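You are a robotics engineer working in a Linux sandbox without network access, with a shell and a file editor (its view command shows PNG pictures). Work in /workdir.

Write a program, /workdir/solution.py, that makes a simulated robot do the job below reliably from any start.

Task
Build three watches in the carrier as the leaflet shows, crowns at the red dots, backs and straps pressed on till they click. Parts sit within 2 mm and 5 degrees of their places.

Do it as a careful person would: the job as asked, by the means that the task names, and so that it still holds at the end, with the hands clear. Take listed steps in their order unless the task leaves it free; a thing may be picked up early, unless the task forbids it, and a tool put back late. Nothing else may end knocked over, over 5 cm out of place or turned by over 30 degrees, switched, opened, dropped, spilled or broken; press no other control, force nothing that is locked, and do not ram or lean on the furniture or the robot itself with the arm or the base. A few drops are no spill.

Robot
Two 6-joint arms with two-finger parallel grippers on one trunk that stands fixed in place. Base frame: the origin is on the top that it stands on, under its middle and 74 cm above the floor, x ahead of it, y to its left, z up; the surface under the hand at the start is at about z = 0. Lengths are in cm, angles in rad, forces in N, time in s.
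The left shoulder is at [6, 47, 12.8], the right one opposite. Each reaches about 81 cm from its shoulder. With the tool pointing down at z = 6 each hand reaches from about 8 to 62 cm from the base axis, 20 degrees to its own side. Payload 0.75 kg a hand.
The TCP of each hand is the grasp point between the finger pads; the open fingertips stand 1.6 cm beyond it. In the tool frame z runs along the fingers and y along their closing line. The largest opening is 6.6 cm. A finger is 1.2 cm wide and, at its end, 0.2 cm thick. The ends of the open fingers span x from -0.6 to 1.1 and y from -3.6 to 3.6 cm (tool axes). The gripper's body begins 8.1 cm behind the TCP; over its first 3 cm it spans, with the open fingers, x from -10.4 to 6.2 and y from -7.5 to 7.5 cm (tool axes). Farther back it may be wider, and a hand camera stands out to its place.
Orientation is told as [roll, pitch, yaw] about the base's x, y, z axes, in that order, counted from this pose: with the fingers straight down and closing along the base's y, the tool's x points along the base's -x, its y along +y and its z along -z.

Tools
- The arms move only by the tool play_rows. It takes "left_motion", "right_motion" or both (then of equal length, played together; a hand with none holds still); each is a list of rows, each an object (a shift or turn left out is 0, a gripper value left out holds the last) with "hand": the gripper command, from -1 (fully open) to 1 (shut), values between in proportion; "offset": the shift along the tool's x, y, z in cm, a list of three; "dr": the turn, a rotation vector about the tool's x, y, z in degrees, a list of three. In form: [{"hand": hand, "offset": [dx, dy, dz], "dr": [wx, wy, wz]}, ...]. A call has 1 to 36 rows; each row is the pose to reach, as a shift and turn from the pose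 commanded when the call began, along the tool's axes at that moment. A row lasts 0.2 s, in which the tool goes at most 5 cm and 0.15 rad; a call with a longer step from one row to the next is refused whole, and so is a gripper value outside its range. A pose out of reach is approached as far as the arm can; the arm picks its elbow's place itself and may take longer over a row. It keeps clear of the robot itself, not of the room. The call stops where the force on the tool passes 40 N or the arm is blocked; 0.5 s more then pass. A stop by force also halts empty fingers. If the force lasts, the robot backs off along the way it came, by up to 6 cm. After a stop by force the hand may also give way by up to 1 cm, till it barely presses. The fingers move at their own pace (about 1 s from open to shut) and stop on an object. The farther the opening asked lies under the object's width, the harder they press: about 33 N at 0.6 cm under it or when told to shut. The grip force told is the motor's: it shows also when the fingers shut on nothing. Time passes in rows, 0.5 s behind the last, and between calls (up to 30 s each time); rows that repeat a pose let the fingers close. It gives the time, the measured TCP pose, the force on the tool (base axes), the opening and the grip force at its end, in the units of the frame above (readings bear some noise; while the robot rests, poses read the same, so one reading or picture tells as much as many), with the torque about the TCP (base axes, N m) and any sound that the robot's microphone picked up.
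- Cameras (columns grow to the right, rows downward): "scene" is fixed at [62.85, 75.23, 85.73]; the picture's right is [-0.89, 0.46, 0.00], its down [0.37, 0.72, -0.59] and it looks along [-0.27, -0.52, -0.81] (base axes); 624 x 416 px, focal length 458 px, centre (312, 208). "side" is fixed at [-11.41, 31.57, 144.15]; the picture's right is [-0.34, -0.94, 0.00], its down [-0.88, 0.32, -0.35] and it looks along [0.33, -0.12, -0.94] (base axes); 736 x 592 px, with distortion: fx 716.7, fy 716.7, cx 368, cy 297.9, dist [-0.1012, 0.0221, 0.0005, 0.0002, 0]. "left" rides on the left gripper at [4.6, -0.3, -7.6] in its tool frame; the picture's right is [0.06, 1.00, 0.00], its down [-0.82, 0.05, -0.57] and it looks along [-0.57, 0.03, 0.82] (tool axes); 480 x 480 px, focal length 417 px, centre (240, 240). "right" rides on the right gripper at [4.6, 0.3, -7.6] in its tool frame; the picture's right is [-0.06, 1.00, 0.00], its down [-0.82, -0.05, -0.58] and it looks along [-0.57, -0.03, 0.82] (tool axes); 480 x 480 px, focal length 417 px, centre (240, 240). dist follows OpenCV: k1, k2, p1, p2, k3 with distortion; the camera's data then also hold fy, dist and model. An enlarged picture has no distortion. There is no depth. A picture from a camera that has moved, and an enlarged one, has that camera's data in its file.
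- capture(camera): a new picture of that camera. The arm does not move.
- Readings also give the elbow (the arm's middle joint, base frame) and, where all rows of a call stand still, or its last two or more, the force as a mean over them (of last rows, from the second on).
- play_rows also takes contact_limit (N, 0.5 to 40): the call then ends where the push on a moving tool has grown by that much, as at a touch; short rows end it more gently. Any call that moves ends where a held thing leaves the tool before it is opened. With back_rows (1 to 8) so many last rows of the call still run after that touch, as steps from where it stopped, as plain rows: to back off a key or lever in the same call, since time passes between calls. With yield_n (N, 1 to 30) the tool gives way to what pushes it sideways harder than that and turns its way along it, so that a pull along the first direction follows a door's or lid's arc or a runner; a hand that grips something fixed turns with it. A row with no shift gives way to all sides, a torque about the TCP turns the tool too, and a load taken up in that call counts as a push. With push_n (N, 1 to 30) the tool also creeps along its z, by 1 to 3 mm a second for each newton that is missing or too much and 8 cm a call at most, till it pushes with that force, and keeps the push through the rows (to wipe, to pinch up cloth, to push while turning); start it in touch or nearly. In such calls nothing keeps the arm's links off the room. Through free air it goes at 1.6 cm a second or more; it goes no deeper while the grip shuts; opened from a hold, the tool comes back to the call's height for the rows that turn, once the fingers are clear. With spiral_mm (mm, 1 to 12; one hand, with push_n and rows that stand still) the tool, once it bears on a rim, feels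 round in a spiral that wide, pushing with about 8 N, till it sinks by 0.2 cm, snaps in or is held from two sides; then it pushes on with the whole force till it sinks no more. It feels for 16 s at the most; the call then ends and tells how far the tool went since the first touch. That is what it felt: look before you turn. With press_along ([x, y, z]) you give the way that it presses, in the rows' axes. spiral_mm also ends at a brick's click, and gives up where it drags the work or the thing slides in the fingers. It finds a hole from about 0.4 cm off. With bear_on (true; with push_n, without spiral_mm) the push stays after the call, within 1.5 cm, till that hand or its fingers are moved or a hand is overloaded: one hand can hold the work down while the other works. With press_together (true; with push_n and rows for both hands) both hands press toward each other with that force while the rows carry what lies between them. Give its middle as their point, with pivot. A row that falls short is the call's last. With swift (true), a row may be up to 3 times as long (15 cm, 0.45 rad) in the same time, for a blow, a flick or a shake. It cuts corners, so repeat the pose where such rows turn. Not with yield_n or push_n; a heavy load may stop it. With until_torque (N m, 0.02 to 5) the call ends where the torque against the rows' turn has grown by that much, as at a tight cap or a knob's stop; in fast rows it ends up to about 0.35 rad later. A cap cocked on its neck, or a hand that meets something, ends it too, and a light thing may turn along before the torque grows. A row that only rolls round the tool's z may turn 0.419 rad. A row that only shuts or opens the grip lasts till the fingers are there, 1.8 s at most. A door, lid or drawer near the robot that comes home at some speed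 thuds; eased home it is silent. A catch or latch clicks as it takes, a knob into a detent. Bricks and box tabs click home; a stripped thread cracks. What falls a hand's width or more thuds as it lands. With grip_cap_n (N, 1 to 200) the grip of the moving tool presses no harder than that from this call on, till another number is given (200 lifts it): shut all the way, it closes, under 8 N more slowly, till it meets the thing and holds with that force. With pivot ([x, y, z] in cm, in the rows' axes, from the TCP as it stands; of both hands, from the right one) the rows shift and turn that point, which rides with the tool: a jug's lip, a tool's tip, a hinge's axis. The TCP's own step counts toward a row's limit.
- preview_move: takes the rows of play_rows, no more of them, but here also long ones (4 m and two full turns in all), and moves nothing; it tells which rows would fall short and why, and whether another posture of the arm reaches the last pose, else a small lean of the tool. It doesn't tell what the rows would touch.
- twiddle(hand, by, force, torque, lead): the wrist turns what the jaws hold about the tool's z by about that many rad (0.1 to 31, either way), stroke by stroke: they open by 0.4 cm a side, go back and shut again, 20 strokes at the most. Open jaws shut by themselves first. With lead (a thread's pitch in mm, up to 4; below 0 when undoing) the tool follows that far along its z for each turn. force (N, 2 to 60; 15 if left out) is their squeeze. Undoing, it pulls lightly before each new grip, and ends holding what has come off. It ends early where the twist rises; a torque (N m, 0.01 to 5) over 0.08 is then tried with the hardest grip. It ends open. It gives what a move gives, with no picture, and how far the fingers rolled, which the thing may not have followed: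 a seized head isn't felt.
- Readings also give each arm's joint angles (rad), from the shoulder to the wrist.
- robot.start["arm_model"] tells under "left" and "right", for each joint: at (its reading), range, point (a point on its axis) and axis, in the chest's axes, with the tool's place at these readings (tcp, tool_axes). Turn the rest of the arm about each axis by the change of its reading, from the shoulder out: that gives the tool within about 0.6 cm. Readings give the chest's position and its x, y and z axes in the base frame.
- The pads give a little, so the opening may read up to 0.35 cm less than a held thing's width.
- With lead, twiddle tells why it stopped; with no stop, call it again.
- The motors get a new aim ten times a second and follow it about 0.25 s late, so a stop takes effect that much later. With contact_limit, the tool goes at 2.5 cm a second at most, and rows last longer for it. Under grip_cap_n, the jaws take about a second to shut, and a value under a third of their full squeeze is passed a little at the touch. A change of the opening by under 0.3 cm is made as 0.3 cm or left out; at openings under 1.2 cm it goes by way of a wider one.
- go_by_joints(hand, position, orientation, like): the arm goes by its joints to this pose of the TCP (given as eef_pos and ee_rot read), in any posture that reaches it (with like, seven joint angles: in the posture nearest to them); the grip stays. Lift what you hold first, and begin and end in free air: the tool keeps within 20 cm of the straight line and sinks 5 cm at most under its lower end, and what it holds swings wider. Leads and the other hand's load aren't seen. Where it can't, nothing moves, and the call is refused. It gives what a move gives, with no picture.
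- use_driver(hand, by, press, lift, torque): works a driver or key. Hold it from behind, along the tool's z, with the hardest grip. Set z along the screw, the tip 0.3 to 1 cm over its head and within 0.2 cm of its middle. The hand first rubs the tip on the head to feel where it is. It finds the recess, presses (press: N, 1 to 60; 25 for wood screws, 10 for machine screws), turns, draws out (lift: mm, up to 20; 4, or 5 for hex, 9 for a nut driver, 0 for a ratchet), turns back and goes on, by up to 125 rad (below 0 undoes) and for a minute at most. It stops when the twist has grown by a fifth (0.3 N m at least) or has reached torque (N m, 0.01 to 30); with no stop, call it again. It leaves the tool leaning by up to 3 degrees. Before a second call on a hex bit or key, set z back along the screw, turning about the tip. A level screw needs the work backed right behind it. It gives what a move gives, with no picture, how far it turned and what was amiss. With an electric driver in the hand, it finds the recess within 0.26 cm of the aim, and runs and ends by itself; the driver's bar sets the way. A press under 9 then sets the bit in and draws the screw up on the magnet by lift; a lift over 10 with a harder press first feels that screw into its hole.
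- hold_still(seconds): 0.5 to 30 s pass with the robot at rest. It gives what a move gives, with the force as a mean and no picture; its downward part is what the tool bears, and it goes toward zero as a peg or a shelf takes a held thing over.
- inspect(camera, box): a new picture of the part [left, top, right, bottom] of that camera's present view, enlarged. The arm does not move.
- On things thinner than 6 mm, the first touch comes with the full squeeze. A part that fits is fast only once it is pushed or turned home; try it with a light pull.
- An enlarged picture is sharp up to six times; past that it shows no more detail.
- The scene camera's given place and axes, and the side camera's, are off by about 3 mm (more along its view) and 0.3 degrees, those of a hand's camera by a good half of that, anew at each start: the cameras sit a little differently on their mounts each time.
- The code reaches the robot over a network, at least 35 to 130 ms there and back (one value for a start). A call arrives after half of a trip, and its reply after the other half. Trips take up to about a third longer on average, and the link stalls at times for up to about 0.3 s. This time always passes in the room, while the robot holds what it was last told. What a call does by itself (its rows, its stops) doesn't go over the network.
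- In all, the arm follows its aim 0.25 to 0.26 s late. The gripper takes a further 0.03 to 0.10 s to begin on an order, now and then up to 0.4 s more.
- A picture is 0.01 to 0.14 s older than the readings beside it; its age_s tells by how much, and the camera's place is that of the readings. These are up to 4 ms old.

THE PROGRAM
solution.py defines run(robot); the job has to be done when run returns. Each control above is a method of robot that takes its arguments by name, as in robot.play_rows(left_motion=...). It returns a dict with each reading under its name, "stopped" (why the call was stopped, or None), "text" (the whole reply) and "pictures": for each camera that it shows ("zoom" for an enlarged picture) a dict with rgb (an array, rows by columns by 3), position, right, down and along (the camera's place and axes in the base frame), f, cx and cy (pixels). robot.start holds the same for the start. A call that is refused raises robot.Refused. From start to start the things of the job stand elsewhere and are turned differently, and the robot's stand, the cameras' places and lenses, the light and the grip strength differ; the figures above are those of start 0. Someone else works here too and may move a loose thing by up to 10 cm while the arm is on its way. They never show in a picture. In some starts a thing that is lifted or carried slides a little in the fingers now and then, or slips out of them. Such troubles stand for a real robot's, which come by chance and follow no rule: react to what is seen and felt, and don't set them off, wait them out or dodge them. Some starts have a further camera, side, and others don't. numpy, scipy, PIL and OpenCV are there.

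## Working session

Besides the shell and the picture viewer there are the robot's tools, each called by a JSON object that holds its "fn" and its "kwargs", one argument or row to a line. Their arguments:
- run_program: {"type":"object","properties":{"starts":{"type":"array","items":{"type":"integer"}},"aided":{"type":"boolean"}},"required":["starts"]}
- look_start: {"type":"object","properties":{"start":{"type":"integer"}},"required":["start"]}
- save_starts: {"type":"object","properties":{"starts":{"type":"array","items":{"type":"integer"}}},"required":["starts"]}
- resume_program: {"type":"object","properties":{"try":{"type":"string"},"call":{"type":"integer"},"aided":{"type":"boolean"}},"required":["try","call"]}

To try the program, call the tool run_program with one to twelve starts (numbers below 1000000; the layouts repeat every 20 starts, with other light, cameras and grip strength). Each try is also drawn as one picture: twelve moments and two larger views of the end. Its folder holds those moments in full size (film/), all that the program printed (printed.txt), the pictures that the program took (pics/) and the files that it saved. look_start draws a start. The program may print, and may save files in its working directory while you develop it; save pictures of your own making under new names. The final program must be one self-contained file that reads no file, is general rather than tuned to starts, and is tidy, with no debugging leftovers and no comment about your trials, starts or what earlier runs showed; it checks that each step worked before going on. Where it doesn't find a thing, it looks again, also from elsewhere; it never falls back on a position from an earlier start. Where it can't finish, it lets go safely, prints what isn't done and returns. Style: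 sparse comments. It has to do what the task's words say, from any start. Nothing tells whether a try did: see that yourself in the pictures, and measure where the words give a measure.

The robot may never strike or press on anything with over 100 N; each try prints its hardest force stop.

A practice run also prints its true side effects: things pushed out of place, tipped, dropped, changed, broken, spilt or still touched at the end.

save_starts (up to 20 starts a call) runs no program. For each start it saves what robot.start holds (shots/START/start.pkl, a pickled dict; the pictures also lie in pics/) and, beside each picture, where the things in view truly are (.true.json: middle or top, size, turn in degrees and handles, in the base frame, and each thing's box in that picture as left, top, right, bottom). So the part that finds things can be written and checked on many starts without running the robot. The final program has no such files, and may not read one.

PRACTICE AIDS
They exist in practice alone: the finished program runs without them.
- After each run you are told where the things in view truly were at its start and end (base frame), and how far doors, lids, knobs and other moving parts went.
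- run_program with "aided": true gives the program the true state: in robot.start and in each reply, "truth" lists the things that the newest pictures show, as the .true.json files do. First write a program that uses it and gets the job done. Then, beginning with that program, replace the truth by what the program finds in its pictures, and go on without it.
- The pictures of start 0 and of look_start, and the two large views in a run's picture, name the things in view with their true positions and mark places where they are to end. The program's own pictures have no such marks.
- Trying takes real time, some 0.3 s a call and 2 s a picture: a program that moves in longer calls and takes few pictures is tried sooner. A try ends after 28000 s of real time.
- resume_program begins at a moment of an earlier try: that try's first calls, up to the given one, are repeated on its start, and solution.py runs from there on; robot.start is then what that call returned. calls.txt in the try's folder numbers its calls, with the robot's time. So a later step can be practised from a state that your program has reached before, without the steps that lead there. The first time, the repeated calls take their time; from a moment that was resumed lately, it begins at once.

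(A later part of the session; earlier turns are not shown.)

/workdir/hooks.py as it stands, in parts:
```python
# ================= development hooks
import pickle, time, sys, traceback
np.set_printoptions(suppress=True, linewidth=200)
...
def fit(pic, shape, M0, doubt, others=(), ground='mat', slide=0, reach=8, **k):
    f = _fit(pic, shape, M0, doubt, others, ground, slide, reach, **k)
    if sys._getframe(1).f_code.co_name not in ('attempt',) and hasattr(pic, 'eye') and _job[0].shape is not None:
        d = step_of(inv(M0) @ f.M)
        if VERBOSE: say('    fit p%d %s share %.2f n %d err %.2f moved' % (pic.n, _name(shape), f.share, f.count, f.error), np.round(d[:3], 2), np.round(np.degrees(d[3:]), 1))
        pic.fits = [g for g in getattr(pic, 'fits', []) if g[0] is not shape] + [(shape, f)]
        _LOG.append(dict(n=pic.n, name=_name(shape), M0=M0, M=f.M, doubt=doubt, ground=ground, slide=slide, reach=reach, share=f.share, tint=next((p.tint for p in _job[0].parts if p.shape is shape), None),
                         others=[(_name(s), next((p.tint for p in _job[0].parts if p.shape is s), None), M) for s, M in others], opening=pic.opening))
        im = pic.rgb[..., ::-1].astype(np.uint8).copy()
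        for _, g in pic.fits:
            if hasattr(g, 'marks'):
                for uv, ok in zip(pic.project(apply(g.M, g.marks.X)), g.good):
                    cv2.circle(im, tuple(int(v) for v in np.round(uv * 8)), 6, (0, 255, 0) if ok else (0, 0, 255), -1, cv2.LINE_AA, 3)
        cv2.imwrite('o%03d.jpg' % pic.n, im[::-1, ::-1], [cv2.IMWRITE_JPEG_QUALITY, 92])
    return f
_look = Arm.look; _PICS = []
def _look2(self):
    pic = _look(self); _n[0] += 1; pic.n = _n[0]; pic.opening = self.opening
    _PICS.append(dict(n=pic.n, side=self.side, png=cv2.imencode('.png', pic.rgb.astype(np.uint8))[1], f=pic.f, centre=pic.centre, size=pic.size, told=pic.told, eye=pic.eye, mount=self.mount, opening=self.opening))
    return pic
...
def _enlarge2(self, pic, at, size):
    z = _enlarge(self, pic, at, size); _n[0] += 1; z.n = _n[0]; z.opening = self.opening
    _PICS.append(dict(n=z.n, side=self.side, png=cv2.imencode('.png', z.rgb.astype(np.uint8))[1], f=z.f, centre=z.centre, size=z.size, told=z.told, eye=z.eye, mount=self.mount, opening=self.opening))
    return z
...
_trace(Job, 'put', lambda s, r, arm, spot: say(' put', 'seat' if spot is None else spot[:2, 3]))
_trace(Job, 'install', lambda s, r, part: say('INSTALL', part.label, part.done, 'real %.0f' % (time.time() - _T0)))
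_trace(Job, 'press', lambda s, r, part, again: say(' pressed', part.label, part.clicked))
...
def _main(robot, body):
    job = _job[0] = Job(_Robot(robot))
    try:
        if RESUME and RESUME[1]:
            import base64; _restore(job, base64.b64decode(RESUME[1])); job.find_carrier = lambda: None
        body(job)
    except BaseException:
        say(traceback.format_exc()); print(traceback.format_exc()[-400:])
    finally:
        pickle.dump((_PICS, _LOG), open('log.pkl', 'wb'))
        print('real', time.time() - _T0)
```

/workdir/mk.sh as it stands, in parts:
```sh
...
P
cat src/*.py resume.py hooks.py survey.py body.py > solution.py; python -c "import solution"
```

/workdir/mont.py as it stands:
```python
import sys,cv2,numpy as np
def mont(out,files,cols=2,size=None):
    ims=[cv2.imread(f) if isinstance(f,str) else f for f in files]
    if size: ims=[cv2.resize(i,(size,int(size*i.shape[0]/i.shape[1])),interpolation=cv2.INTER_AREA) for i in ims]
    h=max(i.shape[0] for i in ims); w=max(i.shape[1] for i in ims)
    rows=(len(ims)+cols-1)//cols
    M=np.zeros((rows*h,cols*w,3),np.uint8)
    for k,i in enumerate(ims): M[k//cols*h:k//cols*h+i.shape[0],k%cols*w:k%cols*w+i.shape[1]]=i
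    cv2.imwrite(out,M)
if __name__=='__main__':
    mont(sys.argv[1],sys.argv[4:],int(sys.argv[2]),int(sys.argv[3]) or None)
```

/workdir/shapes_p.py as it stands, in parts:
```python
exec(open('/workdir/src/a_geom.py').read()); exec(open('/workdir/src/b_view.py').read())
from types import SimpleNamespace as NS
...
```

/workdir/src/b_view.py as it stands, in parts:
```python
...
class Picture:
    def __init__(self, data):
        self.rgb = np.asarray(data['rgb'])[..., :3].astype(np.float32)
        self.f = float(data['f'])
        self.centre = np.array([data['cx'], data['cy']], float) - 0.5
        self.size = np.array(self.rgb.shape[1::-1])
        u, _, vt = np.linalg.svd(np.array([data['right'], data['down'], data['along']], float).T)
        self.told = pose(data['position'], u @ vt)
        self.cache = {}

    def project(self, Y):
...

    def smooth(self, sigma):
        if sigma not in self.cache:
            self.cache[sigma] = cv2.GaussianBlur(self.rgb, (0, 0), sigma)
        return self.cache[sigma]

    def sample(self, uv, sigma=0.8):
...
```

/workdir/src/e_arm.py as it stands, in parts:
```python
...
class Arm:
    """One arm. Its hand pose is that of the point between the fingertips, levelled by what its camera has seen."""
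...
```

```bash
cd /workdir && cat src/c_parts.py src/c_search.py; sed -n 350,362p src/g_job.py
```

```text
# ---------------------------------------------------------------- the things (own axes: x to the crown, z up)

TINTS = ('black', 'white', 'pink')
LANES = (-8.0, 0.0, 8.0)
CORNERS = ((1, 1), (1, -1), (-1, 1), (-1, -1))
PLATE = -0.37


def nest_shape(tint, x=0.0, s=None):
    s = (s or Shape()).prism(rect(x - 2.297, x + 2.297, -3.555, 3.555), PLATE, 0, 'gold')
    s.label(rect(x - 1.39, x + 1.39, -1.196, 1.196), 0, tint).label(disc(x + 2.9, 0, 0.326), PLATE, 'dot')
    for y in (5.536, -4.925, -8.015):
        s.prism(rect(x - 0.794, x + 0.794, y - 0.3, y + 0.3), PLATE, 0.645, 'gold')
    for k in CORNERS:
        s.prism(rect(2.08, 2.305, 1.095, 1.905) * k + [x, 0], 0, 0.375, 'gold')
        s.prism(rect(1.195, 1.905, 3.28, 3.507) * k + [x, 0], 0, 0.375, 'gold')
    return s


def carrier_shape(tints):
    s = Shape().prism(rect(-12.46, 12.46, -12.46, 14.8), PLATE - 0.92, PLATE, 'plate')
    for x, tint in zip(LANES, tints):
        nest_shape(tint, x, s).prism(rect(x - 0.794, x + 0.794, 11.435, 12.035), PLATE, 0.645, 'gold')
        s.label(rect(x - 1.42, x + 1.42, 12.99, 14.64), PLATE, tint)
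    return s


def case_shape(tint):
    def wall(inset, z):
        return raised(rounded(1.953 - inset, 2.302 - inset, 0.795 - inset), z)
    s = Shape().ring([wall(0, 0.24), wall(0, 0.99), wall(0.04, 1.05), wall(0.21, 1.05), wall(0.314, 0.94),
                      wall(0.314, 0.24)], tint)
    s.prism(rounded(1.85, 2.2, 0.7), 0.25, 0.295, tint, False)
    s.label(rect(-1.293, 1.293, -1.645, 1.645), 0.295, 'screen').label(rect(-0.3, 0.897, -1.248, -0.35), 0.3, 'flex')
    for k in CORNERS:
        s.prism(rect(1.16, 1.488, 2.15, 3.158) * k, 0.13, 0.94, tint)
    for k in CORNERS[:2]:
        s.prism(rect(-1.17, 1.17, 2.2, 3.105) * k, 0.16, 0.323, tint)
    s.loft([np.c_[np.full(12, x), disc(0, 0.635, 0.3)] for x in (1.93, 2.17)], 'other', False)
    return s.prism(np.array([[-1.7, 1.215], [-0.865, 2.05], [-1.55, 1.9]]), 0.29, 0.745, 'gold')


def board_shape(_=None):
    def wall(inset, z):
        return raised(rounded(1.3 - inset, 1.5 - inset, 0.25 - inset, 2, (0, -0.35)), z)
    a, b, c, k = 1.588, 1.93, 0.298, 0.797
    outline = [[a, c - b], [a, b - c], [a - c, b], [k - a, b], [-a, b - k], [-a, c - b], [c - a, -b], [a - c, -b]]
    s = Shape().prism(np.array(outline), 0, 0.1, 'pcb')
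    s.ring([wall(0, 0.1), wall(0, 0.36), wall(0.045, 0.42), wall(0.1, 0.42), wall(0.2, 0.3), wall(0.2, 0.1)], 'black')
    s.prism(rect(-1.2, 1.2, -1.75, 1.05), 0.1, 0.12, 'black', False)
    for y in -0.9 + 0.39 * np.arange(6):
        s.label(rect(1.372, 1.56, y - 0.12, y + 0.12), 0.1, 'gold')
    plug = rect(-0.595, 1.0, 1.24, 1.795)
    return s.prism(plug, 0.1, 0.315, 'black', False).label(plug, 0.315, 'steel')


def cell_shape(_=None):
    top = rect(-1.045, 1.045, -1.251, 1.251)
    s = Shape().prism(top, 0.03, 0.35, 'mirror', False).label(top, 0.35, 'foil')
    return s.label(rect(-0.966, 0.966, 0.79, 1.184), 0.4, 'tape')


def back_shape(tint):
    s = Shape().prism(rounded(1.9, 2.25, 0.745), 0.256, 0.385, tint)
    s.loft([raised(disc(0, 0, 1.245, 24), 0.385), raised(disc(0, 0, 1.146, 24), 0.6)], 'lens')
    for k in (-0.4, 0.4):
        s.label(rect(-0.114, 0.114, -0.114, 0.114) + [k, 0], 0.6, 'green')
        s.label(rect(-0.114, 0.114, -0.114, 0.114) + [0, k], 0.6, 'diode')
    return s


def holed_shape(tint):
    s = Shape().prism(rect(-1.083, 1.083, 0.025, 0.74), 0.07, 0.598, tint)
    s.prism(np.vstack([rounded(1.091, 11.87, 0.9)[:10], [[-1.091, 0.65], [1.091, 0.65]]]), 0.285, 0.6, tint)
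    for k in range(8):
        s.label(rect(-0.2, 0.2, -0.1, 0.1) + [0, 5.575 + 0.7 * k], 0.6, 'tray' if tint == 'black' else 'black')
    return s


def buckle_shape(tint):
    s = Shape().prism(rect(-1.083, 1.083, -0.74, -0.025), 0.07, 0.598, tint)
    s.prism(rect(-1.091, 1.091, -7.83, -0.65), 0.31, 0.6, tint).prism(rect(-1.27, 1.27, -7.11, -6.46), 0.18, 0.8, tint)
    for x in (-1.25, 0, 1.25):
        s.prism(rect(x - 0.12, x + 0.12, -9.0, -7.5), 0.35, 0.6, 'other', False)
    return s.prism(rect(-1.25, 1.25, -9.15, -8.9), 0.35, 0.6, 'other', False)


def finger_shape(opening, length=5.636):
    """Both fingers, from the point midway between their ends, in the tool's axes."""
    s = Shape()
    tip = rect(-0.505, 0.505, 0.002, 0.153)
    root = tip + (rect(-2.39, 1.685, 0.506, 2.484) - tip) * length / 5.636
    for k in CORNERS[:2]:
        s.loft([raised((tip + [0, opening / 2]) * k, 0), raised((root + [0, opening / 2]) * k, -length)], 'finger')
    return s


@lru_cache(None)
def shape_of(kind, tint=None):
    return {'carrier': carrier_shape, 'nest': nest_shape, 'case': case_shape, 'board': board_shape, 'cell': cell_shape,
            'back': back_shape, 'buckle': buckle_shape, 'holed': holed_shape}[kind](tint)


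# ---------------------------------------------------------------- finding things in a picture

GRAIN = 4.0
SLANT = np.radians(33)
SIGNS = {'nest': ('gold', 'round'), 'case': ('flex', 'screen'), 'board': ('pcb', 'black'), 'cell': ('tape', 'foil'),
         'back': ('green', 'lens')}


def tints_of(kind):
    return (None,) if kind in ('board', 'cell') else TINTS


@lru_cache(None)
def bounds(kind):
    corners = np.vstack([solid[2] for solid in shape_of(kind, tints_of(kind)[-1]).solids])
    return np.array([corners.min(0), corners.max(0)])


@lru_cache(None)
def pattern(kind, yaw):
    """The materials that a map of the ground shows round a thing's middle; -1 where it is not."""
    half = int(norm(np.ptp(bounds(kind), axis=0)) / 2 * GRAIN) + 4
    k = np.arange(-2 * half - 0.5, 2 * half + 1) / (2 * GRAIN)
    grid = np.stack(np.meshgrid(k, k, [0.0], indexing='ij'), -1).reshape(-1, 3)
    along = np.array([np.sin(SLANT), 0, -np.cos(SLANT)])
    pic = Picture({'rgb': np.zeros((1, 1, 3)), 'f': 1e3, 'cx': 0, 'cy': 0, 'position': -100 * along,
                   'right': [0, 1, 0], 'down': np.cross(along, [0, 1, 0]), 'along': along})
    M = inv(pic.told) @ flat(yaw=yaw) @ pose(-bounds(kind).mean(0))
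    uv = pic.project(apply(inv(pic.told), grid))
    _, material, _, owner = cast(pic, [(shape_of(kind, tints_of(kind)[-1]), M)], uv, 'mat')
    return np.where(owner < 0, -1, material).reshape(len(k), len(k))


def ground_map(pic, z):
    """The picture laid flat at height z, with the hidden parts filled in smoothly, and the map's pose."""
    height = pic.eye[2, 3] - z
    corner = flat(*pic.eye[:2, 3], z, np.arctan2(pic.eye[1, 2], pic.eye[0, 2])) @ pose((-1, -0.95 * height, 0))
    grid = np.stack(np.meshgrid(np.arange(0, 1.75 * height, 1 / GRAIN), np.arange(0, 1.9 * height, 1 / GRAIN), [0.0],
                                indexing='ij'), -1)[:, :, 0]
    uv = pic.project(apply(inv(pic.eye) @ corner, grid))
    seen = pic.inside(uv) & (cast(pic, pic.blocked, uv.reshape(-1, 2), 'mat')[3] < 0).reshape(uv.shape[:2])
    seen = cv2.erode(seen.astype(np.float32), np.ones((3, 3)))[..., None]
    image = pic.sample(uv, round(float(np.clip(0.3 * pic.f / (1.3 * height * GRAIN), 0.7, 2.5)), 1)) * seen
    fill = cv2.GaussianBlur(image, (0, 0), 6) / (cv2.GaussianBlur(seen, (0, 0), 6)[..., None] + 1e-4)
    return image + fill * (1 - seen), seen[..., 0], corner


def candidates(pic, kind, ground, z, heading, most=7):
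    """The tints and poses at which the colours of a thing standing at height z correlate best with the picture."""
    image, seen, corner = ground_map(pic, z + bounds(kind)[:, 2].mean())
    planes = [np.ascontiguousarray(image[..., c]) - 128 for c in range(3)]
    square = sum(p * p for p in planes)
    count = 60 if np.ptp(bounds(kind)[:, 1]) > 8 else 30
    yaws = [yaw for yaw in np.arange(count) * 2 * np.pi / count
            if heading is None or abs(wrap(yaw + yaw_of(corner) - heading)) < 0.9]
    scores = []
    for yaw in yaws:
        material = pattern(kind, yaw)
        size = (len(material) // 2,) * 2
        weight = cv2.dilate((material >= 0).astype(np.float32), disc_kernel(4))
        weight = cv2.resize(weight, size, interpolation=cv2.INTER_AREA)
        weight /= weight.sum()
        variance = cv2.filter2D(square, -1, weight) - sum(cv2.filter2D(p, -1, weight) ** 2 for p in planes)
        spread = np.sqrt(np.maximum(variance, 0) + 60) / (cv2.filter2D(seen, -1, weight) ** 2 + 1e-3)
        for tint in tints_of(kind):
            colours = np.vstack([COLOURS, PAINT[ground]]).astype(np.float32)
            colours[MATERIALS.index('pink')] = PAINT[tint or 'pink']
            wanted = cv2.resize(colours[material], size, interpolation=cv2.INTER_AREA)
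            wanted -= (wanted * weight[..., None]).sum((0, 1))
            wanted *= weight[..., None] / np.sqrt((wanted ** 2 * weight[..., None]).sum())
            scores.append(sum(cv2.filter2D(p, -1, wanted[..., c]) for c, p in enumerate(planes)) / spread)
    scores = np.array(scores)
    best = scores.max(0)
    peaks = np.argwhere((best == cv2.dilate(best, disc_kernel(6))) & (best > 0.3))
    for i, j in sorted(peaks, key=lambda at: -best[at[0], at[1]])[:most]:
        yaw, tint = divmod(scores[:, i, j].argmax(), len(tints_of(kind)))
        yield tints_of(kind)[tint], corner @ flat(i / GRAIN, j / GRAIN, 0, yaws[yaw])


def disc_kernel(r):
    return cv2.getStructuringElement(cv2.MORPH_ELLIPSE, (2 * r + 1, 2 * r + 1))


class Likeness:
    """Compares the picture with scene[0]: the part of it in view, the median colour on each material and round it,
    and how much of the picture's variance these colours explain."""

    def __init__(self, pic, scene):
        shape, M = scene[0]
        Y = apply(M, np.vstack([solid[2] for solid in shape.solids]))
        box, margin = pic.project(Y), 0.6 * pic.f / max(Y[:, 2].mean(), 5)
        low, high = np.clip([box.min(0) - margin, box.max(0) + margin], -pic.size, 2 * pic.size)
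        pitch = max(0.7, np.sqrt(np.prod(high - low) / 6000))
        uv = np.stack(np.meshgrid(*(np.arange(a, b + pitch, pitch) for a, b in zip(low, high))), -1)
        _, material, _, owner = cast(pic, scene[:1], uv.reshape(-1, 2), 'mat')
        material, own = material.reshape(uv.shape[:2]), owner.reshape(uv.shape[:2]) == 0
        clear = (cast(pic, scene, uv.reshape(-1, 2), 'mat')[3] <= 0).reshape(own.shape) & pic.inside(uv)
        near = (cv2.dilate(own.astype(np.uint8), disc_kernel(int(margin / pitch) + 1)) > 0) & clear
        self.shown = (own & clear).sum() / max(own.sum(), 1)
        rgb = pic.sample(uv)
        parts = {name: near & own & (material == k) for k, name in enumerate(MATERIALS)}
        parts['round'] = near & ~own
        self.colours = {name: np.median(rgb[at], 0) for name, at in parts.items() if at.sum() > 3}
        self.rosy = {name: np.percentile(rgb[parts[name]] @ [0.5, -1, 0.5], 70) for name in self.colours}
        self.match = 0.0
        if len(self.colours) > 1:
            drawn = rgb.copy()
            for name, colour in self.colours.items():
                drawn[parts[name]] = colour
            drawn = cv2.GaussianBlur(drawn, (0, 0), 1.0 / pitch)
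            self.match = 1 - ((drawn - rgb)[near] ** 2).sum() / (rgb[near].var(0).sum() * near.sum() + 1)

    def tint(self, name):
        if name not in self.colours or 'round' not in self.colours:
            return None
        if self.rosy[name] > 17:
            return 'pink'
        return 'white' if self.colours[name].sum() > 1.15 * self.colours['round'].sum() else 'black'

    def signed(self, kind):
        """Whether the thing's telltale colour is there."""
        a, b = SIGNS[kind]
        if a not in self.colours or b not in self.colours:
            return False
        seen, wanted = self.colours[a] - self.colours[b], np.subtract(PAINT[a], PAINT.get(b, 0))
        seen, wanted = seen - seen.mean(), unit(wanted - wanted.mean())
        return seen @ wanted > max(14, 0.8 * norm(seen))


def strap_length_fits(pic, kind, M, colours, tint):
    """Whether the strap's colour runs the whole length of this kind of strap, and no farther."""
    def off(y):
        at = np.stack(np.meshgrid([-0.7, -0.45, 0.45, 0.7], y + np.linspace(-0.4, 0.4, 5), [0.6]), -1).reshape(-1, 3)
        return np.mean(norm(pic.sample(pic.project(apply(M, at))) - colours[tint], axis=1))
    inside, beyond = ((0.7, 3, 5, 7, 9, 10.8), (-1.6, 13)) if kind == 'holed' else ((-0.7, -2.5, -4, -5.5), (1.2, -8.6))
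    worst, least = max(map(off, inside)), min(map(off, beyond))
    if DEBUG: DEBUG.note = '%.0f %.0f' % (worst, least)
    return least > max(1.2 * worst, 27)


def detect(pic, kind, ground, z, heading=None):
    """The things of a kind that the picture shows in full, each as (tint, pose, match); heading is about their yaw."""
    found = []
    middle = pose(bounds(kind).mean(0))

    def attempt(tint, at):
        f = fit(pic, shape_of(kind, tint), inv(pic.eye) @ at @ inv(middle), [1, 1, 1, 0.05, 0.05, 0.15],
                pic.blocked, ground, slide=0.9 * pic.f / norm((at - pic.eye)[:3, 3]), reach=5.5)
        return f, Likeness(pic, [(shape_of(kind, tint), f.M)] + pic.blocked)

    for tint, at in candidates(pic, kind, ground, z, heading):
        if any(norm((T @ middle - at)[:2, 3]) < 2 for _, T, _ in found):
            continue
        flips = (0, np.pi) if heading is None else (0,)
        f, like = max((attempt(tint, at @ flat(yaw=yaw)) for yaw in flips), key=lambda pair: pair[1].match)
        if tint and like.tint(tint) not in (tint, None):
            tint = like.tint(tint)
            f, like = attempt(tint, pic.eye @ f.M @ middle)
        T = pic.eye @ f.M
        ok = (like.shown > 0.85 and like.match > 0.3 and f.share > (0.5 if kind in ('board', 'case') else 0.73) and abs(T[2, 3] - z) < 5 and T[2, 2] > 0.95
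              and like.tint(tint) == tint
              and (like.signed(kind) if kind in SIGNS else strap_length_fits(pic, kind, f.M, like.colours, tint)))
        if DEBUG: DEBUG(kind, tint, ok, f, like, pic)
        if ok:
            found.append((tint, T, like.match))
    return found
DEBUG=None
                    self.gone.append((part.name, T[:2, 3], len(self.shots)))
                    at = inv(arm.carrier()) @ T
                    x, y, _ = apply(at, bounds(part.name).mean(0))
                    if abs(x) > 12.5 or abs(y - 1.2) > 13.6:
                        return T
                    part.at = at
                    self.go(arm, lifted(T @ grip, 3.0), OPEN)
                    return self.inspect(arm, part, True)
            if not part.trail:
                part.lose(middle)
                return self.find(part)
        raise Missing('the %s was not found' % part.label)
```

```bash
cd /workdir && python - <<'P'
import re
s=open('src/b_view.py').read()
s=s.replace("[..., :3].astype(np.float32)\n        self.f","[..., :3].astype(np.uint8)\n        self.f")
s=s.replace("        self.cache = {}\n","")
s=s.replace("""    def smooth(self, sigma):
        if sigma not in self.cache:
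            self.cache[sigma] = cv2.GaussianBlur(self.rgb, (0, 0), sigma)
        return self.cache[sigma]
""","""    @lru_cache(8)
    def smooth(self, sigma):
        return cv2.GaussianBlur(self.rgb.astype(np.float32), (0, 0), sigma)
""")
open('src/b_view.py','w').write(s)
s=open('hooks.py').read()
s=s.replace("import pickle, time, sys, traceback","import pickle, time, sys, traceback, resource\ncv2.setNumThreads(1)")
s=s.replace("'real %.0f' % (time.time() - _T0)))","'real %.0f' % (time.time() - _T0), 'MB', resource.getrusage(0).ru_maxrss // 1024))")
# pictures go to disk at once
s=s.replace("_PICS.append(dict(n=pic.n, side=self.side, png=cv2.imencode('.png', pic.rgb.astype(np.uint8))[1],","_keep(dict(n=pic.n, side=self.side, png=cv2.imencode('.png', pic.rgb.astype(np.uint8))[1],")
s=s.replace("_PICS.append(dict(n=z.n,","_keep(dict(n=z.n,")
s=s.replace("_LOG.append(dict(","_keep(dict(")
s=s.replace("_look = Arm.look; _PICS = []","def _keep(d):\n    with open('stream.pkl', 'ab') as f: pickle.dump(d, f)\n_look = Arm.look")
s=s.replace("        pickle.dump((_PICS, _LOG), open('log.pkl', 'wb'))\n","")
open('hooks.py','w').write(s)
P
grep -n "\.rgb\|\.cache" src/*.py; cat dev.py | head -60; cat ov.py zv.py; grep -h "cell" runs/041*/log.txt | grep -E "seen|nudged|picked" | cut -c1-140 | head -90
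```

```text
src/b_view.py:18:        self.rgb = np.asarray(data['rgb'])[..., :3].astype(np.uint8)
src/b_view.py:21:        self.size = np.array(self.rgb.shape[1::-1])
src/b_view.py:37:        return cv2.GaussianBlur(self.rgb.astype(np.float32), (0, 0), sigma)
import pickle,glob,sys,time
for f in sorted(glob.glob('/workdir/src/*.py')): exec(compile(open(f).read(),f,'exec'))
from dbg import overlay
from mont import mont
rad=np.radians; deg=np.degrees
np.set_printoptions(suppress=True,linewidth=200)
def start(i): return pickle.load(open(f'/workdir/shots/{i}/start.pkl','rb'))
def repic(d):
    p=Picture.__new__(Picture); p.__dict__.update(d); p.rgb=p.rgb.astype(np.float32); p.cache={}; p.blocked=[(finger_shape(d["opening"],8),d["mount"])]; return p
def survey(n):
    return [(s,repic(d)) for s,d in pickle.load(open(glob.glob(f'/workdir/runs/0[12][90]_start{n}/log.pkl')[0],'rb'))]
SURV=[20,21,23,27,29,31,33,38]
def load(run):
    P,L=pickle.load(open(glob.glob(f'/workdir/runs/{run}*')[0]+'/log.pkl','rb'))
    pics={}
    for d in P:
        d=dict(d); d['rgb']=cv2.imdecode(d.pop('png'),1); pics[d['n']]=d
    return pics,L
def shp(name,tint,opening=None):
    return shape_of('carrier',TINTS) if name=='carrier' else finger_shape(opening,8) if name=='?' else shape_of(name,tint)
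def refit(pics,e,**k):
    p=repic(pics[e['n']]); a=dict(M0=e['M0'],doubt=e['doubt'],ground=e['ground'],slide=e['slide'],reach=e['reach'],others=[(shp(n,t,e['opening']),M) for n,t,M in e['others']]); a.update(k)
    return p,fit(p,shp(e['name'],e['tint']),**a)
def crop(p,fs,c,R=100,S=3,gain=1.4):
    im=overlay(p,fs,S,gain); return cv2.getRectSubPix(im,(2*R*S,2*R*S),(float(c[0])*S,float(c[1])*S))[::-1,::-1].copy()
def last(L,n,name): return [e for e in L if e['n']==n and e['name']==name][-1]
import sys,glob,cv2
from mont import mont
d=glob.glob(f'runs/{sys.argv[1]}*')[0]
ims=[]
for a in sys.argv[2:]:
    im=cv2.imread(f'{d}/o{int(a):03d}.jpg')
    if im is None:
        import pickle; P=pickle.load(open(d+'/log.pkl','rb'))[0]; im=cv2.imdecode(P[int(a)-1]['png'],1)[::-1,::-1,::-1].copy()
    cv2.putText(im,a,(5,20),0,.7,(0,255,255),2); ims.append(im)
mont('v/a.png',ims,min(len(ims),3 if len(ims) not in(4,7,8) else 4))
from dev import *
Z=pickle.load(open(glob.glob(f'runs/{sys.argv[1]}*')[0]+'/zooms.pkl','rb'))
ims=[(255*(Picture(z['zoom']).rgb/255)**0.8)[::-1,::-1,::-1].astype(np.uint8) for z in Z]
print(len(ims)); mont('v/a.png',ims[:6],3,480)
[ 381 c245]  picked cell of the pink watch left heading 90 lean 0 opening 2.07 3.9 [-0.01 -0.   -0.12] [ 0.  -0.4  0. ]
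[ 396 c259]  seen p97 cell [-4.28 -9.65 -0.87] [-1.4 -0.1 -1.3] away
[ 416 c272]  picked cell of the pink watch right heading 90 lean 0 opening 2.05 5.2 [ 0.02  0.   -0.09] [-0.   0.1  0. ]
[ 432 c288]  seen p111 cell [-0.02  0.08  0.11] [ 0.3  0.5 -0.1] True
[ 453 c304]  picked cell of the black watch left heading 90 lean 0 opening 2.05 5.2 [-0.08 -0.   -0.05] [-0.   0.1 -0. ]
[ 465 c318]  seen p127 cell [-0.05  0.06  0.01] [ 0.6 -0.3 -0.4] True
[ 484 c334]  picked cell of the white watch left heading 90 lean 0 opening 2.05 5.1 [ 0.06  0.   -0.01] [ 0.  -0.5  0. ]
[ 504 c355]  seen p147 cell [ 0.06 -0.01 -0.01] [-0.  -0.1 -0.4] True
[ 340 c218]  picked cell of the pink watch left heading 90 lean 0 opening 2.05 7.1 [0.02 0.   0.09] [ 0.   0.3 -0. ]
[ 353 c232]  seen p86 cell [-4.09 -9.59 -1.  ] [ 0.1 -0.5 -0.4] away
[ 374 c245]  picked cell of the pink watch right heading 90 lean 0 opening 2.05 7.3 [ 0.05  0.   -0.02] [-0.   0.3 -0. ]
[ 406 c290]  seen p121 cell [ 0.08 -0.01  0.07] [-0.5 -2.6 -0.2] True
[ 430 c310]  picked cell of the black watch left heading 90 lean 0 opening 2.05 7.8 [-0.    0.   -0.07] [ 0.  -0.9 -0. ]
[ 447 c328]  seen p141 cell [-0.01  0.03  0.02] [-1.6  0.6  0.6] True
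[ 464 c343]  picked cell of the white watch left heading 90 lean 0 opening 2.07 5.3 [ 0.09 -0.    0.  ] [-0.  -0.2  0. ]
[ 478 c357]  seen p157 cell [0.04 0.01 0.14] [ 0.4 -0.3 -0.9] False
[ 497 c370]  seen p161 cell [ 0.01 -0.04 -0.03] [-0.5 -0.9 -1.2] True
[ 497 c371]  nudged cell of the white watch
[ 281 c187]  picked cell of the pink watch left heading 90 lean 0 opening 2.07 3.6 [ 0.01  0.   -0.02] [-0.   0.5  0. ]
[ 294 c201]  seen p78 cell [0.04 0.01 0.15] [-0.   0.3  0.4] False
[ 310 c212]  seen p82 cell [-0.01 -0.1   0.16] [-2.5  1.6  0.5] False
[ 310 c212]  nudged cell of the pink watch
[ 327 c224]  seen p86 cell [-0.08 -0.11  0.16] [-2.5  1.6 -0.1] False
[ 327 c224]  nudged cell of the pink watch
[ 359 c251]  picked cell of the black watch left heading 90 lean 0 opening 2.06 5.2 [0.06 0.   0.08] [-0.  -0.2  0. ]
[ 374 c268]  seen p109 cell [ 0.01  0.04 -0.  ] [-0.1 -0.3 -0.5] True
[ 389 c283]  picked cell of the white watch left heading 90 lean 0 opening 2.06 5.5 [ 0.02  0.   -0.02] [ 0.  -0.2 -0. ]
[ 402 c297]  seen p125 cell [0.06 0.03 0.21] [ 0.3 -0.4 -0.3] False
[ 417 c308]  seen p129 cell [ 0.03 -0.11  0.2 ] [-2.7 -1.2 -0.9] False
[ 417 c308]  nudged cell of the white watch
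[ 435 c321]  seen p133 cell [ 0.03 -0.1   0.22] [-3.2 -1.3 -1. ] False
[ 435 c321]  nudged cell of the white watch
[ 466 c345]  seen p143 cell [ 0.01 -0.05  0.23] [-3.5 -1.7 -0.8] False
[ 466 c345]  nudged cell of the white watch
[ 481 c356]  seen p147 cell [-0.04 -0.04  0.22] [-3.3 -1.5 -0.8] False
[ 481 c356]  nudged cell of the white watch
[ 535 c393]  seen p160 cell [ 0.02  0.08 -0.04] [-0.8  0.7  0.2] True
[ 434 c251]  picked cell of the pink watch left heading 90 lean 6 opening 2.04 7.9 [-0.02 -0.   -0.14] [ 0.  -0.1  0. ]
[ 446 c265]  seen p95 cell [-11.86  -9.88  -0.82] [-1.2 -0.1  0.4] away
[ 467 c278]  picked cell of the pink watch right heading 90 lean 0 opening 2.04 7.3 [ 0.05  0.   -0.02] [ 0.  -0.1  0. ]
[ 482 c294]  seen p109 cell [0.02 0.07 0.16] [0.4 0.1 0.4] False
[ 501 c307]  seen p113 cell [ 0.03  0.05 -0.02] [-1.4 -1.2  0.8] True
[ 501 c308]  nudged cell of the pink watch
[ 522 c323]  picked cell of the black watch left heading 90 lean 12 opening 2.07 4.5 [-0.07  0.    0.1 ] [ 0.  0. -0.]
[ 540 c342]  seen p131 cell [-0.02  0.08  0.06] [ 0.6 -1.7 -0.3] True
[ 561 c357]  picked cell of the white watch left heading 90 lean 6 opening 2.07 4.9 [ 0.05 -0.   -0.13] [ 0.  -0.3  0. ]
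[ 578 c375]  seen p149 cell [-4.19 -9.7  -0.83] [-1.2  0.1 -1. ] away
[ 600 c391]  picked cell of the white watch right heading 90 lean 0 opening 2.07 4.3 [-0.02  0.   -0.03] [ 0.  -0.5 -0. ]
[ 614 c408]  seen p167 cell [-0.01  0.08  0.18] [-0.3  0.5 -0.1] False
[ 631 c419]  seen p171 cell [-0.08  0.04  0.06] [-1.1  1.6 -1.2] True
[ 631 c420]  nudged cell of the white watch
[ 352 c255]  picked cell of the pink watch left heading 90 lean 0 opening 2.05 6.0 [ 0.08 -0.   -0.04] [-0.  -0.5  0. ]
[ 368 c273]  seen p102 cell [-0.06  0.01  0.08] [-0.9  2.4  0.1] True
[ 386 c291]  picked cell of the black watch left heading 90 lean 0 opening 2.07 3.5 [-0.   -0.   -0.06] [-0.  -0.7  0. ]
[ 404 c312]  seen p124 cell [0.11 0.06 0.07] [ 1.5  0.1 -0.5] True
[ 452 c343]  picked cell of the white watch left heading 90 lean 0 opening 2.05 5.4 [ 0.04 -0.   -0.12] [ 0.  -0.3  0. ]
[ 469 c367]  seen p158 cell [0.12 0.09 0.06] [-0.   0.2  0.1] True
[ 351 c210]  picked cell of the pink watch left heading 90 lean 6 opening 2.03 8.5 [ 0.07 -0.   -0.02] [ 0.   0.7 -0. ]
[ 366 c224]  seen p82 cell [-3.9  -9.75 -0.93] [-0.2 -0.2  0.3] away
[ 385 c237]  picked cell of the pink watch right heading 90 lean 0 opening 2.06 7.3 [-0.15  0.    0.06] [-0.  -0.3  0. ]
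[ 397 c251]  seen p96 cell [ 0.03 -0.03  0.15] [-1.2 -0.1 -0.5] False
[ 413 c262]  seen p100 cell [ 0.01 -0.02  0.05] [-2.3  0.2 -0.3] True
[ 413 c263]  nudged cell of the pink watch
[ 433 c278]  picked cell of the black watch left heading 90 lean 0 opening 2.06 5.9 [-0.03 -0.   -0.01] [ 0.  -0.2  0. ]
[ 446 c292]  seen p116 cell [-0.07  0.05  0.04] [-0.4  0.3 -0.2] True
[ 462 c307]  picked cell of the white watch left heading 90 lean 6 opening 2.06 7.9 [0.01 0.   0.08] [-0.   0.3 -0. ]
[ 476 c322]  seen p132 cell [0.02 0.   0.18] [-0.5 -0.2 -0.4] False
[ 496 c335]  seen p136 cell [-0.07 -0.07  0.2 ] [-3.5 -1.4 -0. ] False
[ 496 c335]  nudged cell of the white watch
[ 512 c346]  seen p140 cell [-0.06 -0.07  0.21] [-3.6 -1.5 -0.3] False
[ 512 c346]  nudged cell of the white watch
[ 546 c372]  seen p150 cell [-0.06 -0.09  0.2 ] [-3.6 -1.5 -0.6] False
[ 546 c372]  nudged cell of the white watch
[ 562 c383]  seen p154 cell [-0.06 -0.05  0.2 ] [-3.6 -1.5 -0.5] False
[ 562 c383]  nudged cell of the white watch
[ 604 c413]  seen p166 cell [0.03 0.05 0.17] [-3.4 -1.9  0.7] False
[ 604 c413]  nudged cell of the white watch
[ 622 c425]  seen p170 cell [-0.04  0.04  0.18] [-3.  -1.9  0.6] False
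[ 622 c425]  nudged cell of the white watch
```

```bash
cd /workdir && grep -n -A22 "picked cell of the white" runs/041_start40/log.txt | grep -v "fit p" | head -40 | cut -c1-160; ls runs/041_start40/pics | sed -n 1,12p; cat > pv.py <<'P'
# raw program pictures: python pv.py RUN n...
import sys,glob,cv2,numpy as np
from mont import mont
d=glob.glob(f'runs/{sys.argv[1]}*')[0]
fs=sorted(f for f in glob.glob(d+'/pics/*.png') if not f.split('/')[-1].startswith('000_'))
ims=[]
for a in sys.argv[2:]:
    im=cv2.imread(f'{d}/o{int(a):03d}.jpg'); cv2.putText(im,a,(5,20),0,.7,(0,255,255),2); ims.append(im)
mont('v/a.png',ims,3)
P
python ov.py 041_start40 78 82 109 125 129 133
```

```text
277:[ 389 c283]  picked cell of the white watch left heading 90 lean 0 opening 2.06 5.5 [ 0.02  0.   -0.02] [ 0.  -0.2 -0. ]
283-[ 395 c289]   servo True p121 [ 0.03 -0.01 -0.01] [-0.  0.  0.] r 47
286-[ 397 c292]   servo True p123 [ 0.04 -0.04  0.  ] [0.1 0.2 0. ] r 47
287-[ 398 c293]    fingers 2.38 -> 2.36 0.0 [34.77  9.95  2.24  0.11]
291-[ 402 c297]  seen p125 cell [0.06 0.03 0.21] [ 0.3 -0.4 -0.3] False
292-[ 402 c297]  put seat
296-[ 406 c301]   servo True p127 [ 0.   -0.04 -0.06] [-0.   0.3 -0.1] r 47
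297-[ 412 c303]    press [0.0, 0.5, 4.1] [34.75  9.77  2.19  0.52]
298-[ 414 c304]    press [0.7, -1.7, -1.9] [34.66  9.97  2.23  0.39]
000_left.json
000_left.png
000_right.json
000_right.png
000_scene.json
000_scene.png
000_side.json
000_side.png
006_right.json
006_right.png
010_left.json
010_left.png
```

View /workdir/v/a.png

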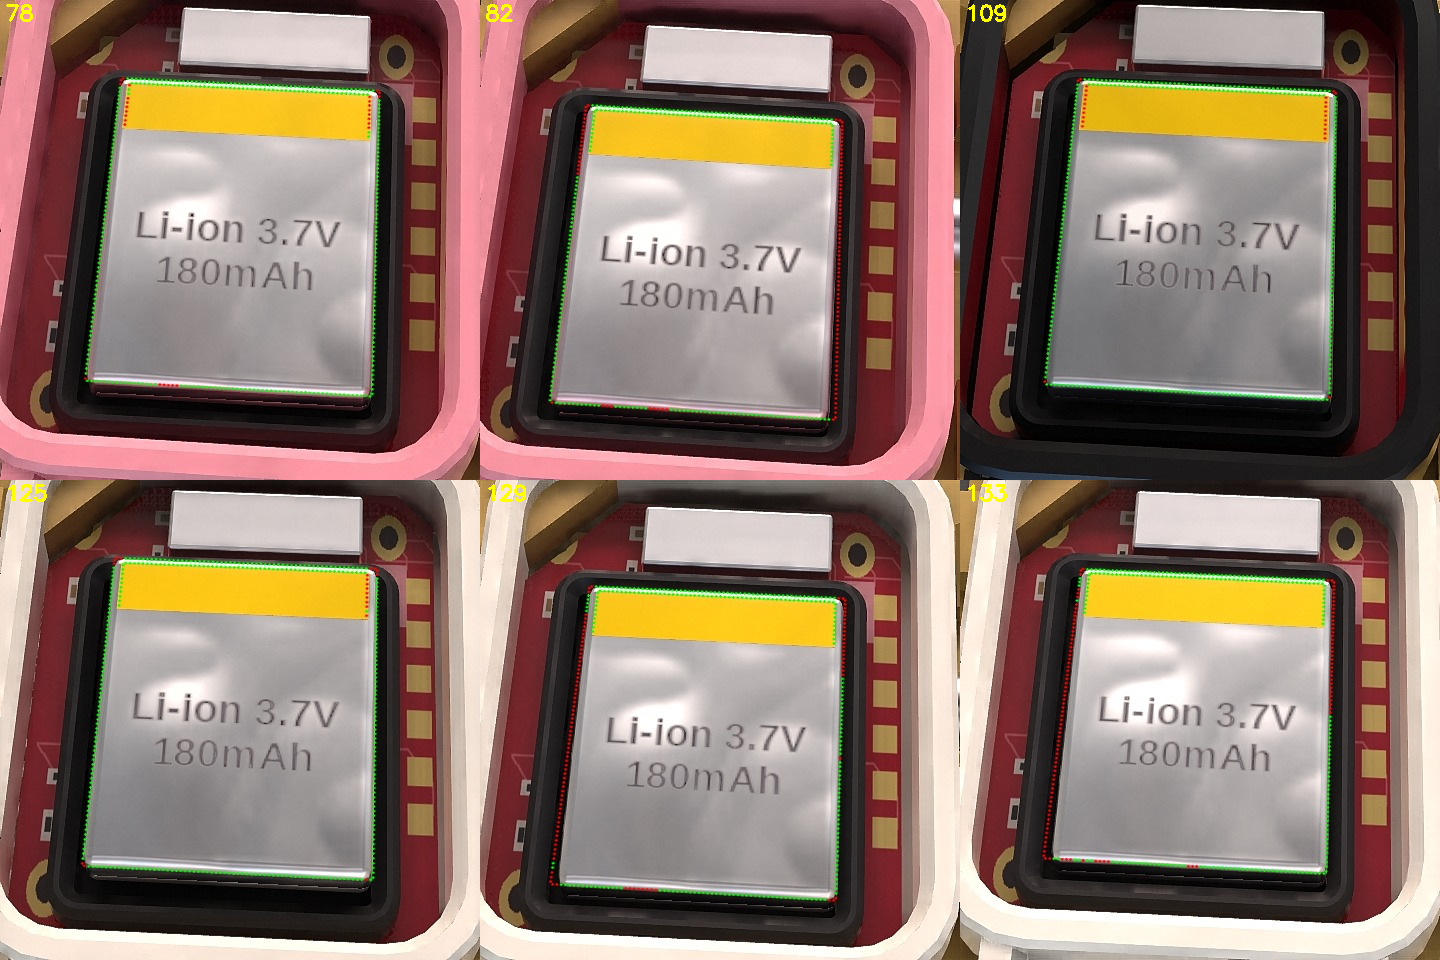

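```bash
cd /workdir && awk 'NR>=8 && NR<=75' runs/041_start47/log.txt | cut -c1-130; python ov.py 041_start47 12 13 17 22 26 27
```

```text
[  37 c18]     fit p6 case share 0.88 n 192 err 0.34 moved [-0.02 -0.02  0.03] [ 0.1 -0.   0. ]
[  38 c20]     fit p7 case share 0.88 n 194 err 0.30 moved [ 0.02  0.01 -0.02] [0.1 0.  0. ]
[  38 c20]   servo True p7 [0.03 0.02 0.08] [ 0.  -0.3  0.1] r 52
[  40 c21]    fingers 0.00 -> 4.54 9.3 [ 56.06  32.45   0.94 126.61]
[  42 c22]  picked case of the pink watch left heading 180 lean 18 opening 4.54 8.8 [-0.03 -0.    0.07] [ 0.  -0.1 -0. ]
[  49 c25]     fit p8 carrier share 0.78 n 235 err 0.36 moved [-0.37  0.03  0.18] [0.2 0.1 0.4]
[  49 c25]     fit p8 case share 0.91 n 191 err 0.45 moved [-0.04 -0.   -0.01] [-0.  -0.1  0. ]
[  49 c25]     fit p8 carrier share 0.78 n 237 err 0.36 moved [0. 0. 0.] [-0. -0.  0.]
[  54 c29]     fit p9 case share 0.90 n 183 err 0.41 moved [0. 0. 0.] [ 0.  -0.1 -0. ]
[  54 c29]     fit p9 carrier share 1.00 n 302 err 0.38 moved [-0.04  0.03 -0.01] [0.1 0.1 0.1]
[  58 c33]     fit p10 case share 0.94 n 198 err 0.41 moved [-0.   -0.   -0.01] [-0.  -0.1 -0. ]
[  58 c33]     fit p10 carrier share 1.00 n 300 err 0.39 moved [0.01 0.   0.03] [-0.  0. -0.]
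[  58 c33]   servo True p10 [ 0.07 -0.03  0.02] [ 0.   0.2 -0.2] r 49
[  60 c35]     fit p11 case share 0.90 n 188 err 0.42 moved [-0.    0.    0.01] [ 0.   0.2 -0. ]
[  60 c35]     fit p11 carrier share 1.00 n 315 err 0.41 moved [-0.01  0.    0.01] [0.  0.  0.1]
[  62 c37]     fit p12 case share 0.87 n 184 err 0.39 moved [-0. -0.  0.] [ 0.  0. -0.]
[  62 c37]     fit p12 carrier share 1.00 n 317 err 0.40 moved [ 0.03  0.05 -0.03] [ 0.  -0.1 -0. ]
[  63 c39]     fit p13 case share 0.88 n 186 err 0.41 moved [-0. -0. -0.] [ 0.  -0.1  0. ]
[  63 c39]     fit p13 carrier share 0.99 n 315 err 0.40 moved [-0.01 -0.07  0.03] [-0.1 -0.  -0. ]
[  63 c39]   servo False p13 [ 0.03 -0.08  0.27] [-0.1 -0.3 -0. ] r 49
[  66 c42]     fit p14 case share 0.93 n 195 err 0.46 moved [ 0. -0. -0.] [-0.  -0.1 -0. ]
[  66 c42]     fit p14 carrier share 1.00 n 307 err 0.40 moved [-0.    0.05 -0.02] [0.1 0.1 0. ]
[  66 c42]   servo True p14 [ 0.04 -0.03  0.01] [-0.2 -0.3  0. ] r 49
[  68 c44]     fit p15 case share 0.91 n 187 err 0.41 moved [0. 0. 0.] [-0.  0. -0.]
[  68 c44]     fit p15 carrier share 1.00 n 311 err 0.40 moved [ 0.   -0.01 -0.  ] [ 0.  -0.1  0. ]
[  69 c46]     fit p16 case share 0.86 n 181 err 0.37 moved [-0. -0. -0.] [-0.   0.1 -0. ]
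[  69 c46]     fit p16 carrier share 0.99 n 312 err 0.40 moved [-0.04 -0.02  0.01] [-0.   0.1 -0. ]
[  71 c48]     fit p17 case share 0.90 n 182 err 0.41 moved [-0.  0.  0.] [ 0. -0.  0.]
[  71 c48]     fit p17 carrier share 1.00 n 313 err 0.42 moved [ 0.03  0.01 -0.  ] [ 0.  -0.1  0. ]
[  71 c48]   servo False p17 [0.04 0.06 0.14] [ 0.8 -0.2 -0.4] r 49
[  72 c50]     fit p18 case share 0.89 n 190 err 0.40 moved [ 0. -0. -0.] [-0. -0.  0.]
[  72 c50]     fit p18 carrier share 1.00 n 302 err 0.38 moved [ 0.   -0.01 -0.01] [-0.  0.  0.]
[  74 c52]     fit p19 case share 0.93 n 195 err 0.40 moved [-0.  0. -0.] [ 0.  -0.1  0. ]
[  74 c52]     fit p19 carrier share 1.00 n 302 err 0.40 moved [0.01 0.03 0.01] [ 0.1  0.  -0. ]
[  74 c52]   servo True p19 [ 0.02 -0.02  0.08] [ 0.1 -0.2 -0.2] r 49
[  75 c54]     fit p20 case share 0.90 n 189 err 0.47 moved [ 0. -0.  0.] [ 0.   0.1 -0. ]
[  75 c54]     fit p20 carrier share 1.00 n 315 err 0.39 moved [-0.01 -0.01  0.02] [-0.  -0.1 -0. ]
[  77 c56]     fit p21 case share 0.92 n 191 err 0.45 moved [-0.  0.  0.] [ 0.  0. -0.]
[  77 c56]     fit p21 carrier share 0.99 n 310 err 0.40 moved [-0.    0.01 -0.02] [-0.   0.1  0.1]
[  79 c58]     fit p22 case share 0.91 n 190 err 0.44 moved [-0. -0. -0.] [ 0. -0. -0.]
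[  79 c58]     fit p22 carrier share 0.99 n 313 err 0.39 moved [ 0. -0.  0.] [ 0. -0.  0.]
[  79 c58]   servo False p22 [-0.02  0.02  0.15] [-0.2  0.2  0.3] r 49
[  83 c62]     fit p23 case share 0.92 n 196 err 0.43 moved [ 0.  0. -0.] [-0.  -0.1 -0. ]
[  83 c62]     fit p23 carrier share 1.00 n 306 err 0.38 moved [ 0.01 -0.   -0.01] [-0.   0.1  0. ]
[  83 c62]   servo True p23 [ 0.06 -0.03  0.04] [-1.   0.3 -0. ] r 49
[  84 c64]     fit p24 case share 0.92 n 195 err 0.46 moved [-0.  0.  0.] [-0.   0.1  0. ]
[  84 c64]     fit p24 carrier share 0.99 n 315 err 0.41 moved [ 0.01 -0.02  0.01] [-0. -0. -0.]
[  86 c66]     fit p25 case share 0.93 n 195 err 0.44 moved [0. 0. 0.] [ 0.  -0.1  0. ]
[  86 c66]     fit p25 carrier share 1.00 n 311 err 0.40 moved [-0.01  0.01  0.  ] [ 0.1 -0.  -0. ]
[  88 c68]     fit p26 case share 0.91 n 192 err 0.43 moved [0. 0. 0.] [0. 0. 0.]
[  88 c68]     fit p26 carrier share 1.00 n 313 err 0.38 moved [ 0.01 -0.01 -0.01] [-0. -0.  0.]
[  88 c68]   servo False p26 [-0.03 -0.02  0.16] [0.4 0.1 0.1] r 49
[  88 c68]   ! put the case of the pink watch did not go down into its place
[  89 c69]    fingers 0.00 -> 4.54 8.7 [24.89  1.71  2.41 90.51]
[  93 c72]     fit p27 carrier share 0.80 n 193 err 0.57 moved [0.02 0.12 0.03] [0.  0.2 0. ]
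[  93 c72]     fit p27 case share 0.93 n 199 err 0.45 moved [-0. -0.  0.] [-0.  0.  0.]
[  93 c72]     fit p27 carrier share 0.80 n 193 err 0.57 moved [-0.  0.  0.] [-0.  0. -0.]
[  96 c75]     fit p28 case share 0.93 n 198 err 0.46 moved [-0. -0. -0.] [-0.  0. -0.]
[  96 c75]     fit p28 carrier share 0.80 n 143 err 0.61 moved [-0.04 -0.01 -0.02] [ 0.2 -0.   0.1]
[  96 c75]   servo True p28 [ 0.09 -0.13  0.01] [-0.2  0.2  0.4] r 50
[  98 c77]     fit p29 case share 0.94 n 199 err 0.46 moved [-0. -0. -0.] [-0.  0. -0.]
[  98 c77]     fit p29 carrier share 0.93 n 108 err 0.59 moved [-0.01  0.05 -0.01] [-0. -0.  0.]
[  98 c77]   servo True p29 [ 0.05 -0.    0.1 ] [ 0.1 -0.2 -0.2] r 50
[  99 c78]    fingers 5.34 -> 5.34 0.1 [33.68  5.75  2.04 90.44]
[ 102 c81]     fit p30 carrier share 0.85 n 370 err 0.49 moved [ 0.05 -0.08  0.02] [-0.1 -0.1 -0.1]
[ 102 c81]     fit p30 case share 0.97 n 149 err 0.30 moved [0.   0.03 0.02] [ 0.3  0.3 -0.1]
[ 102 c81]  seen p30 case [-4.    8.68 -0.38] [ 0.5  0.4 -0.2] away
[ 102 c81]  put [4.  8.6]
```

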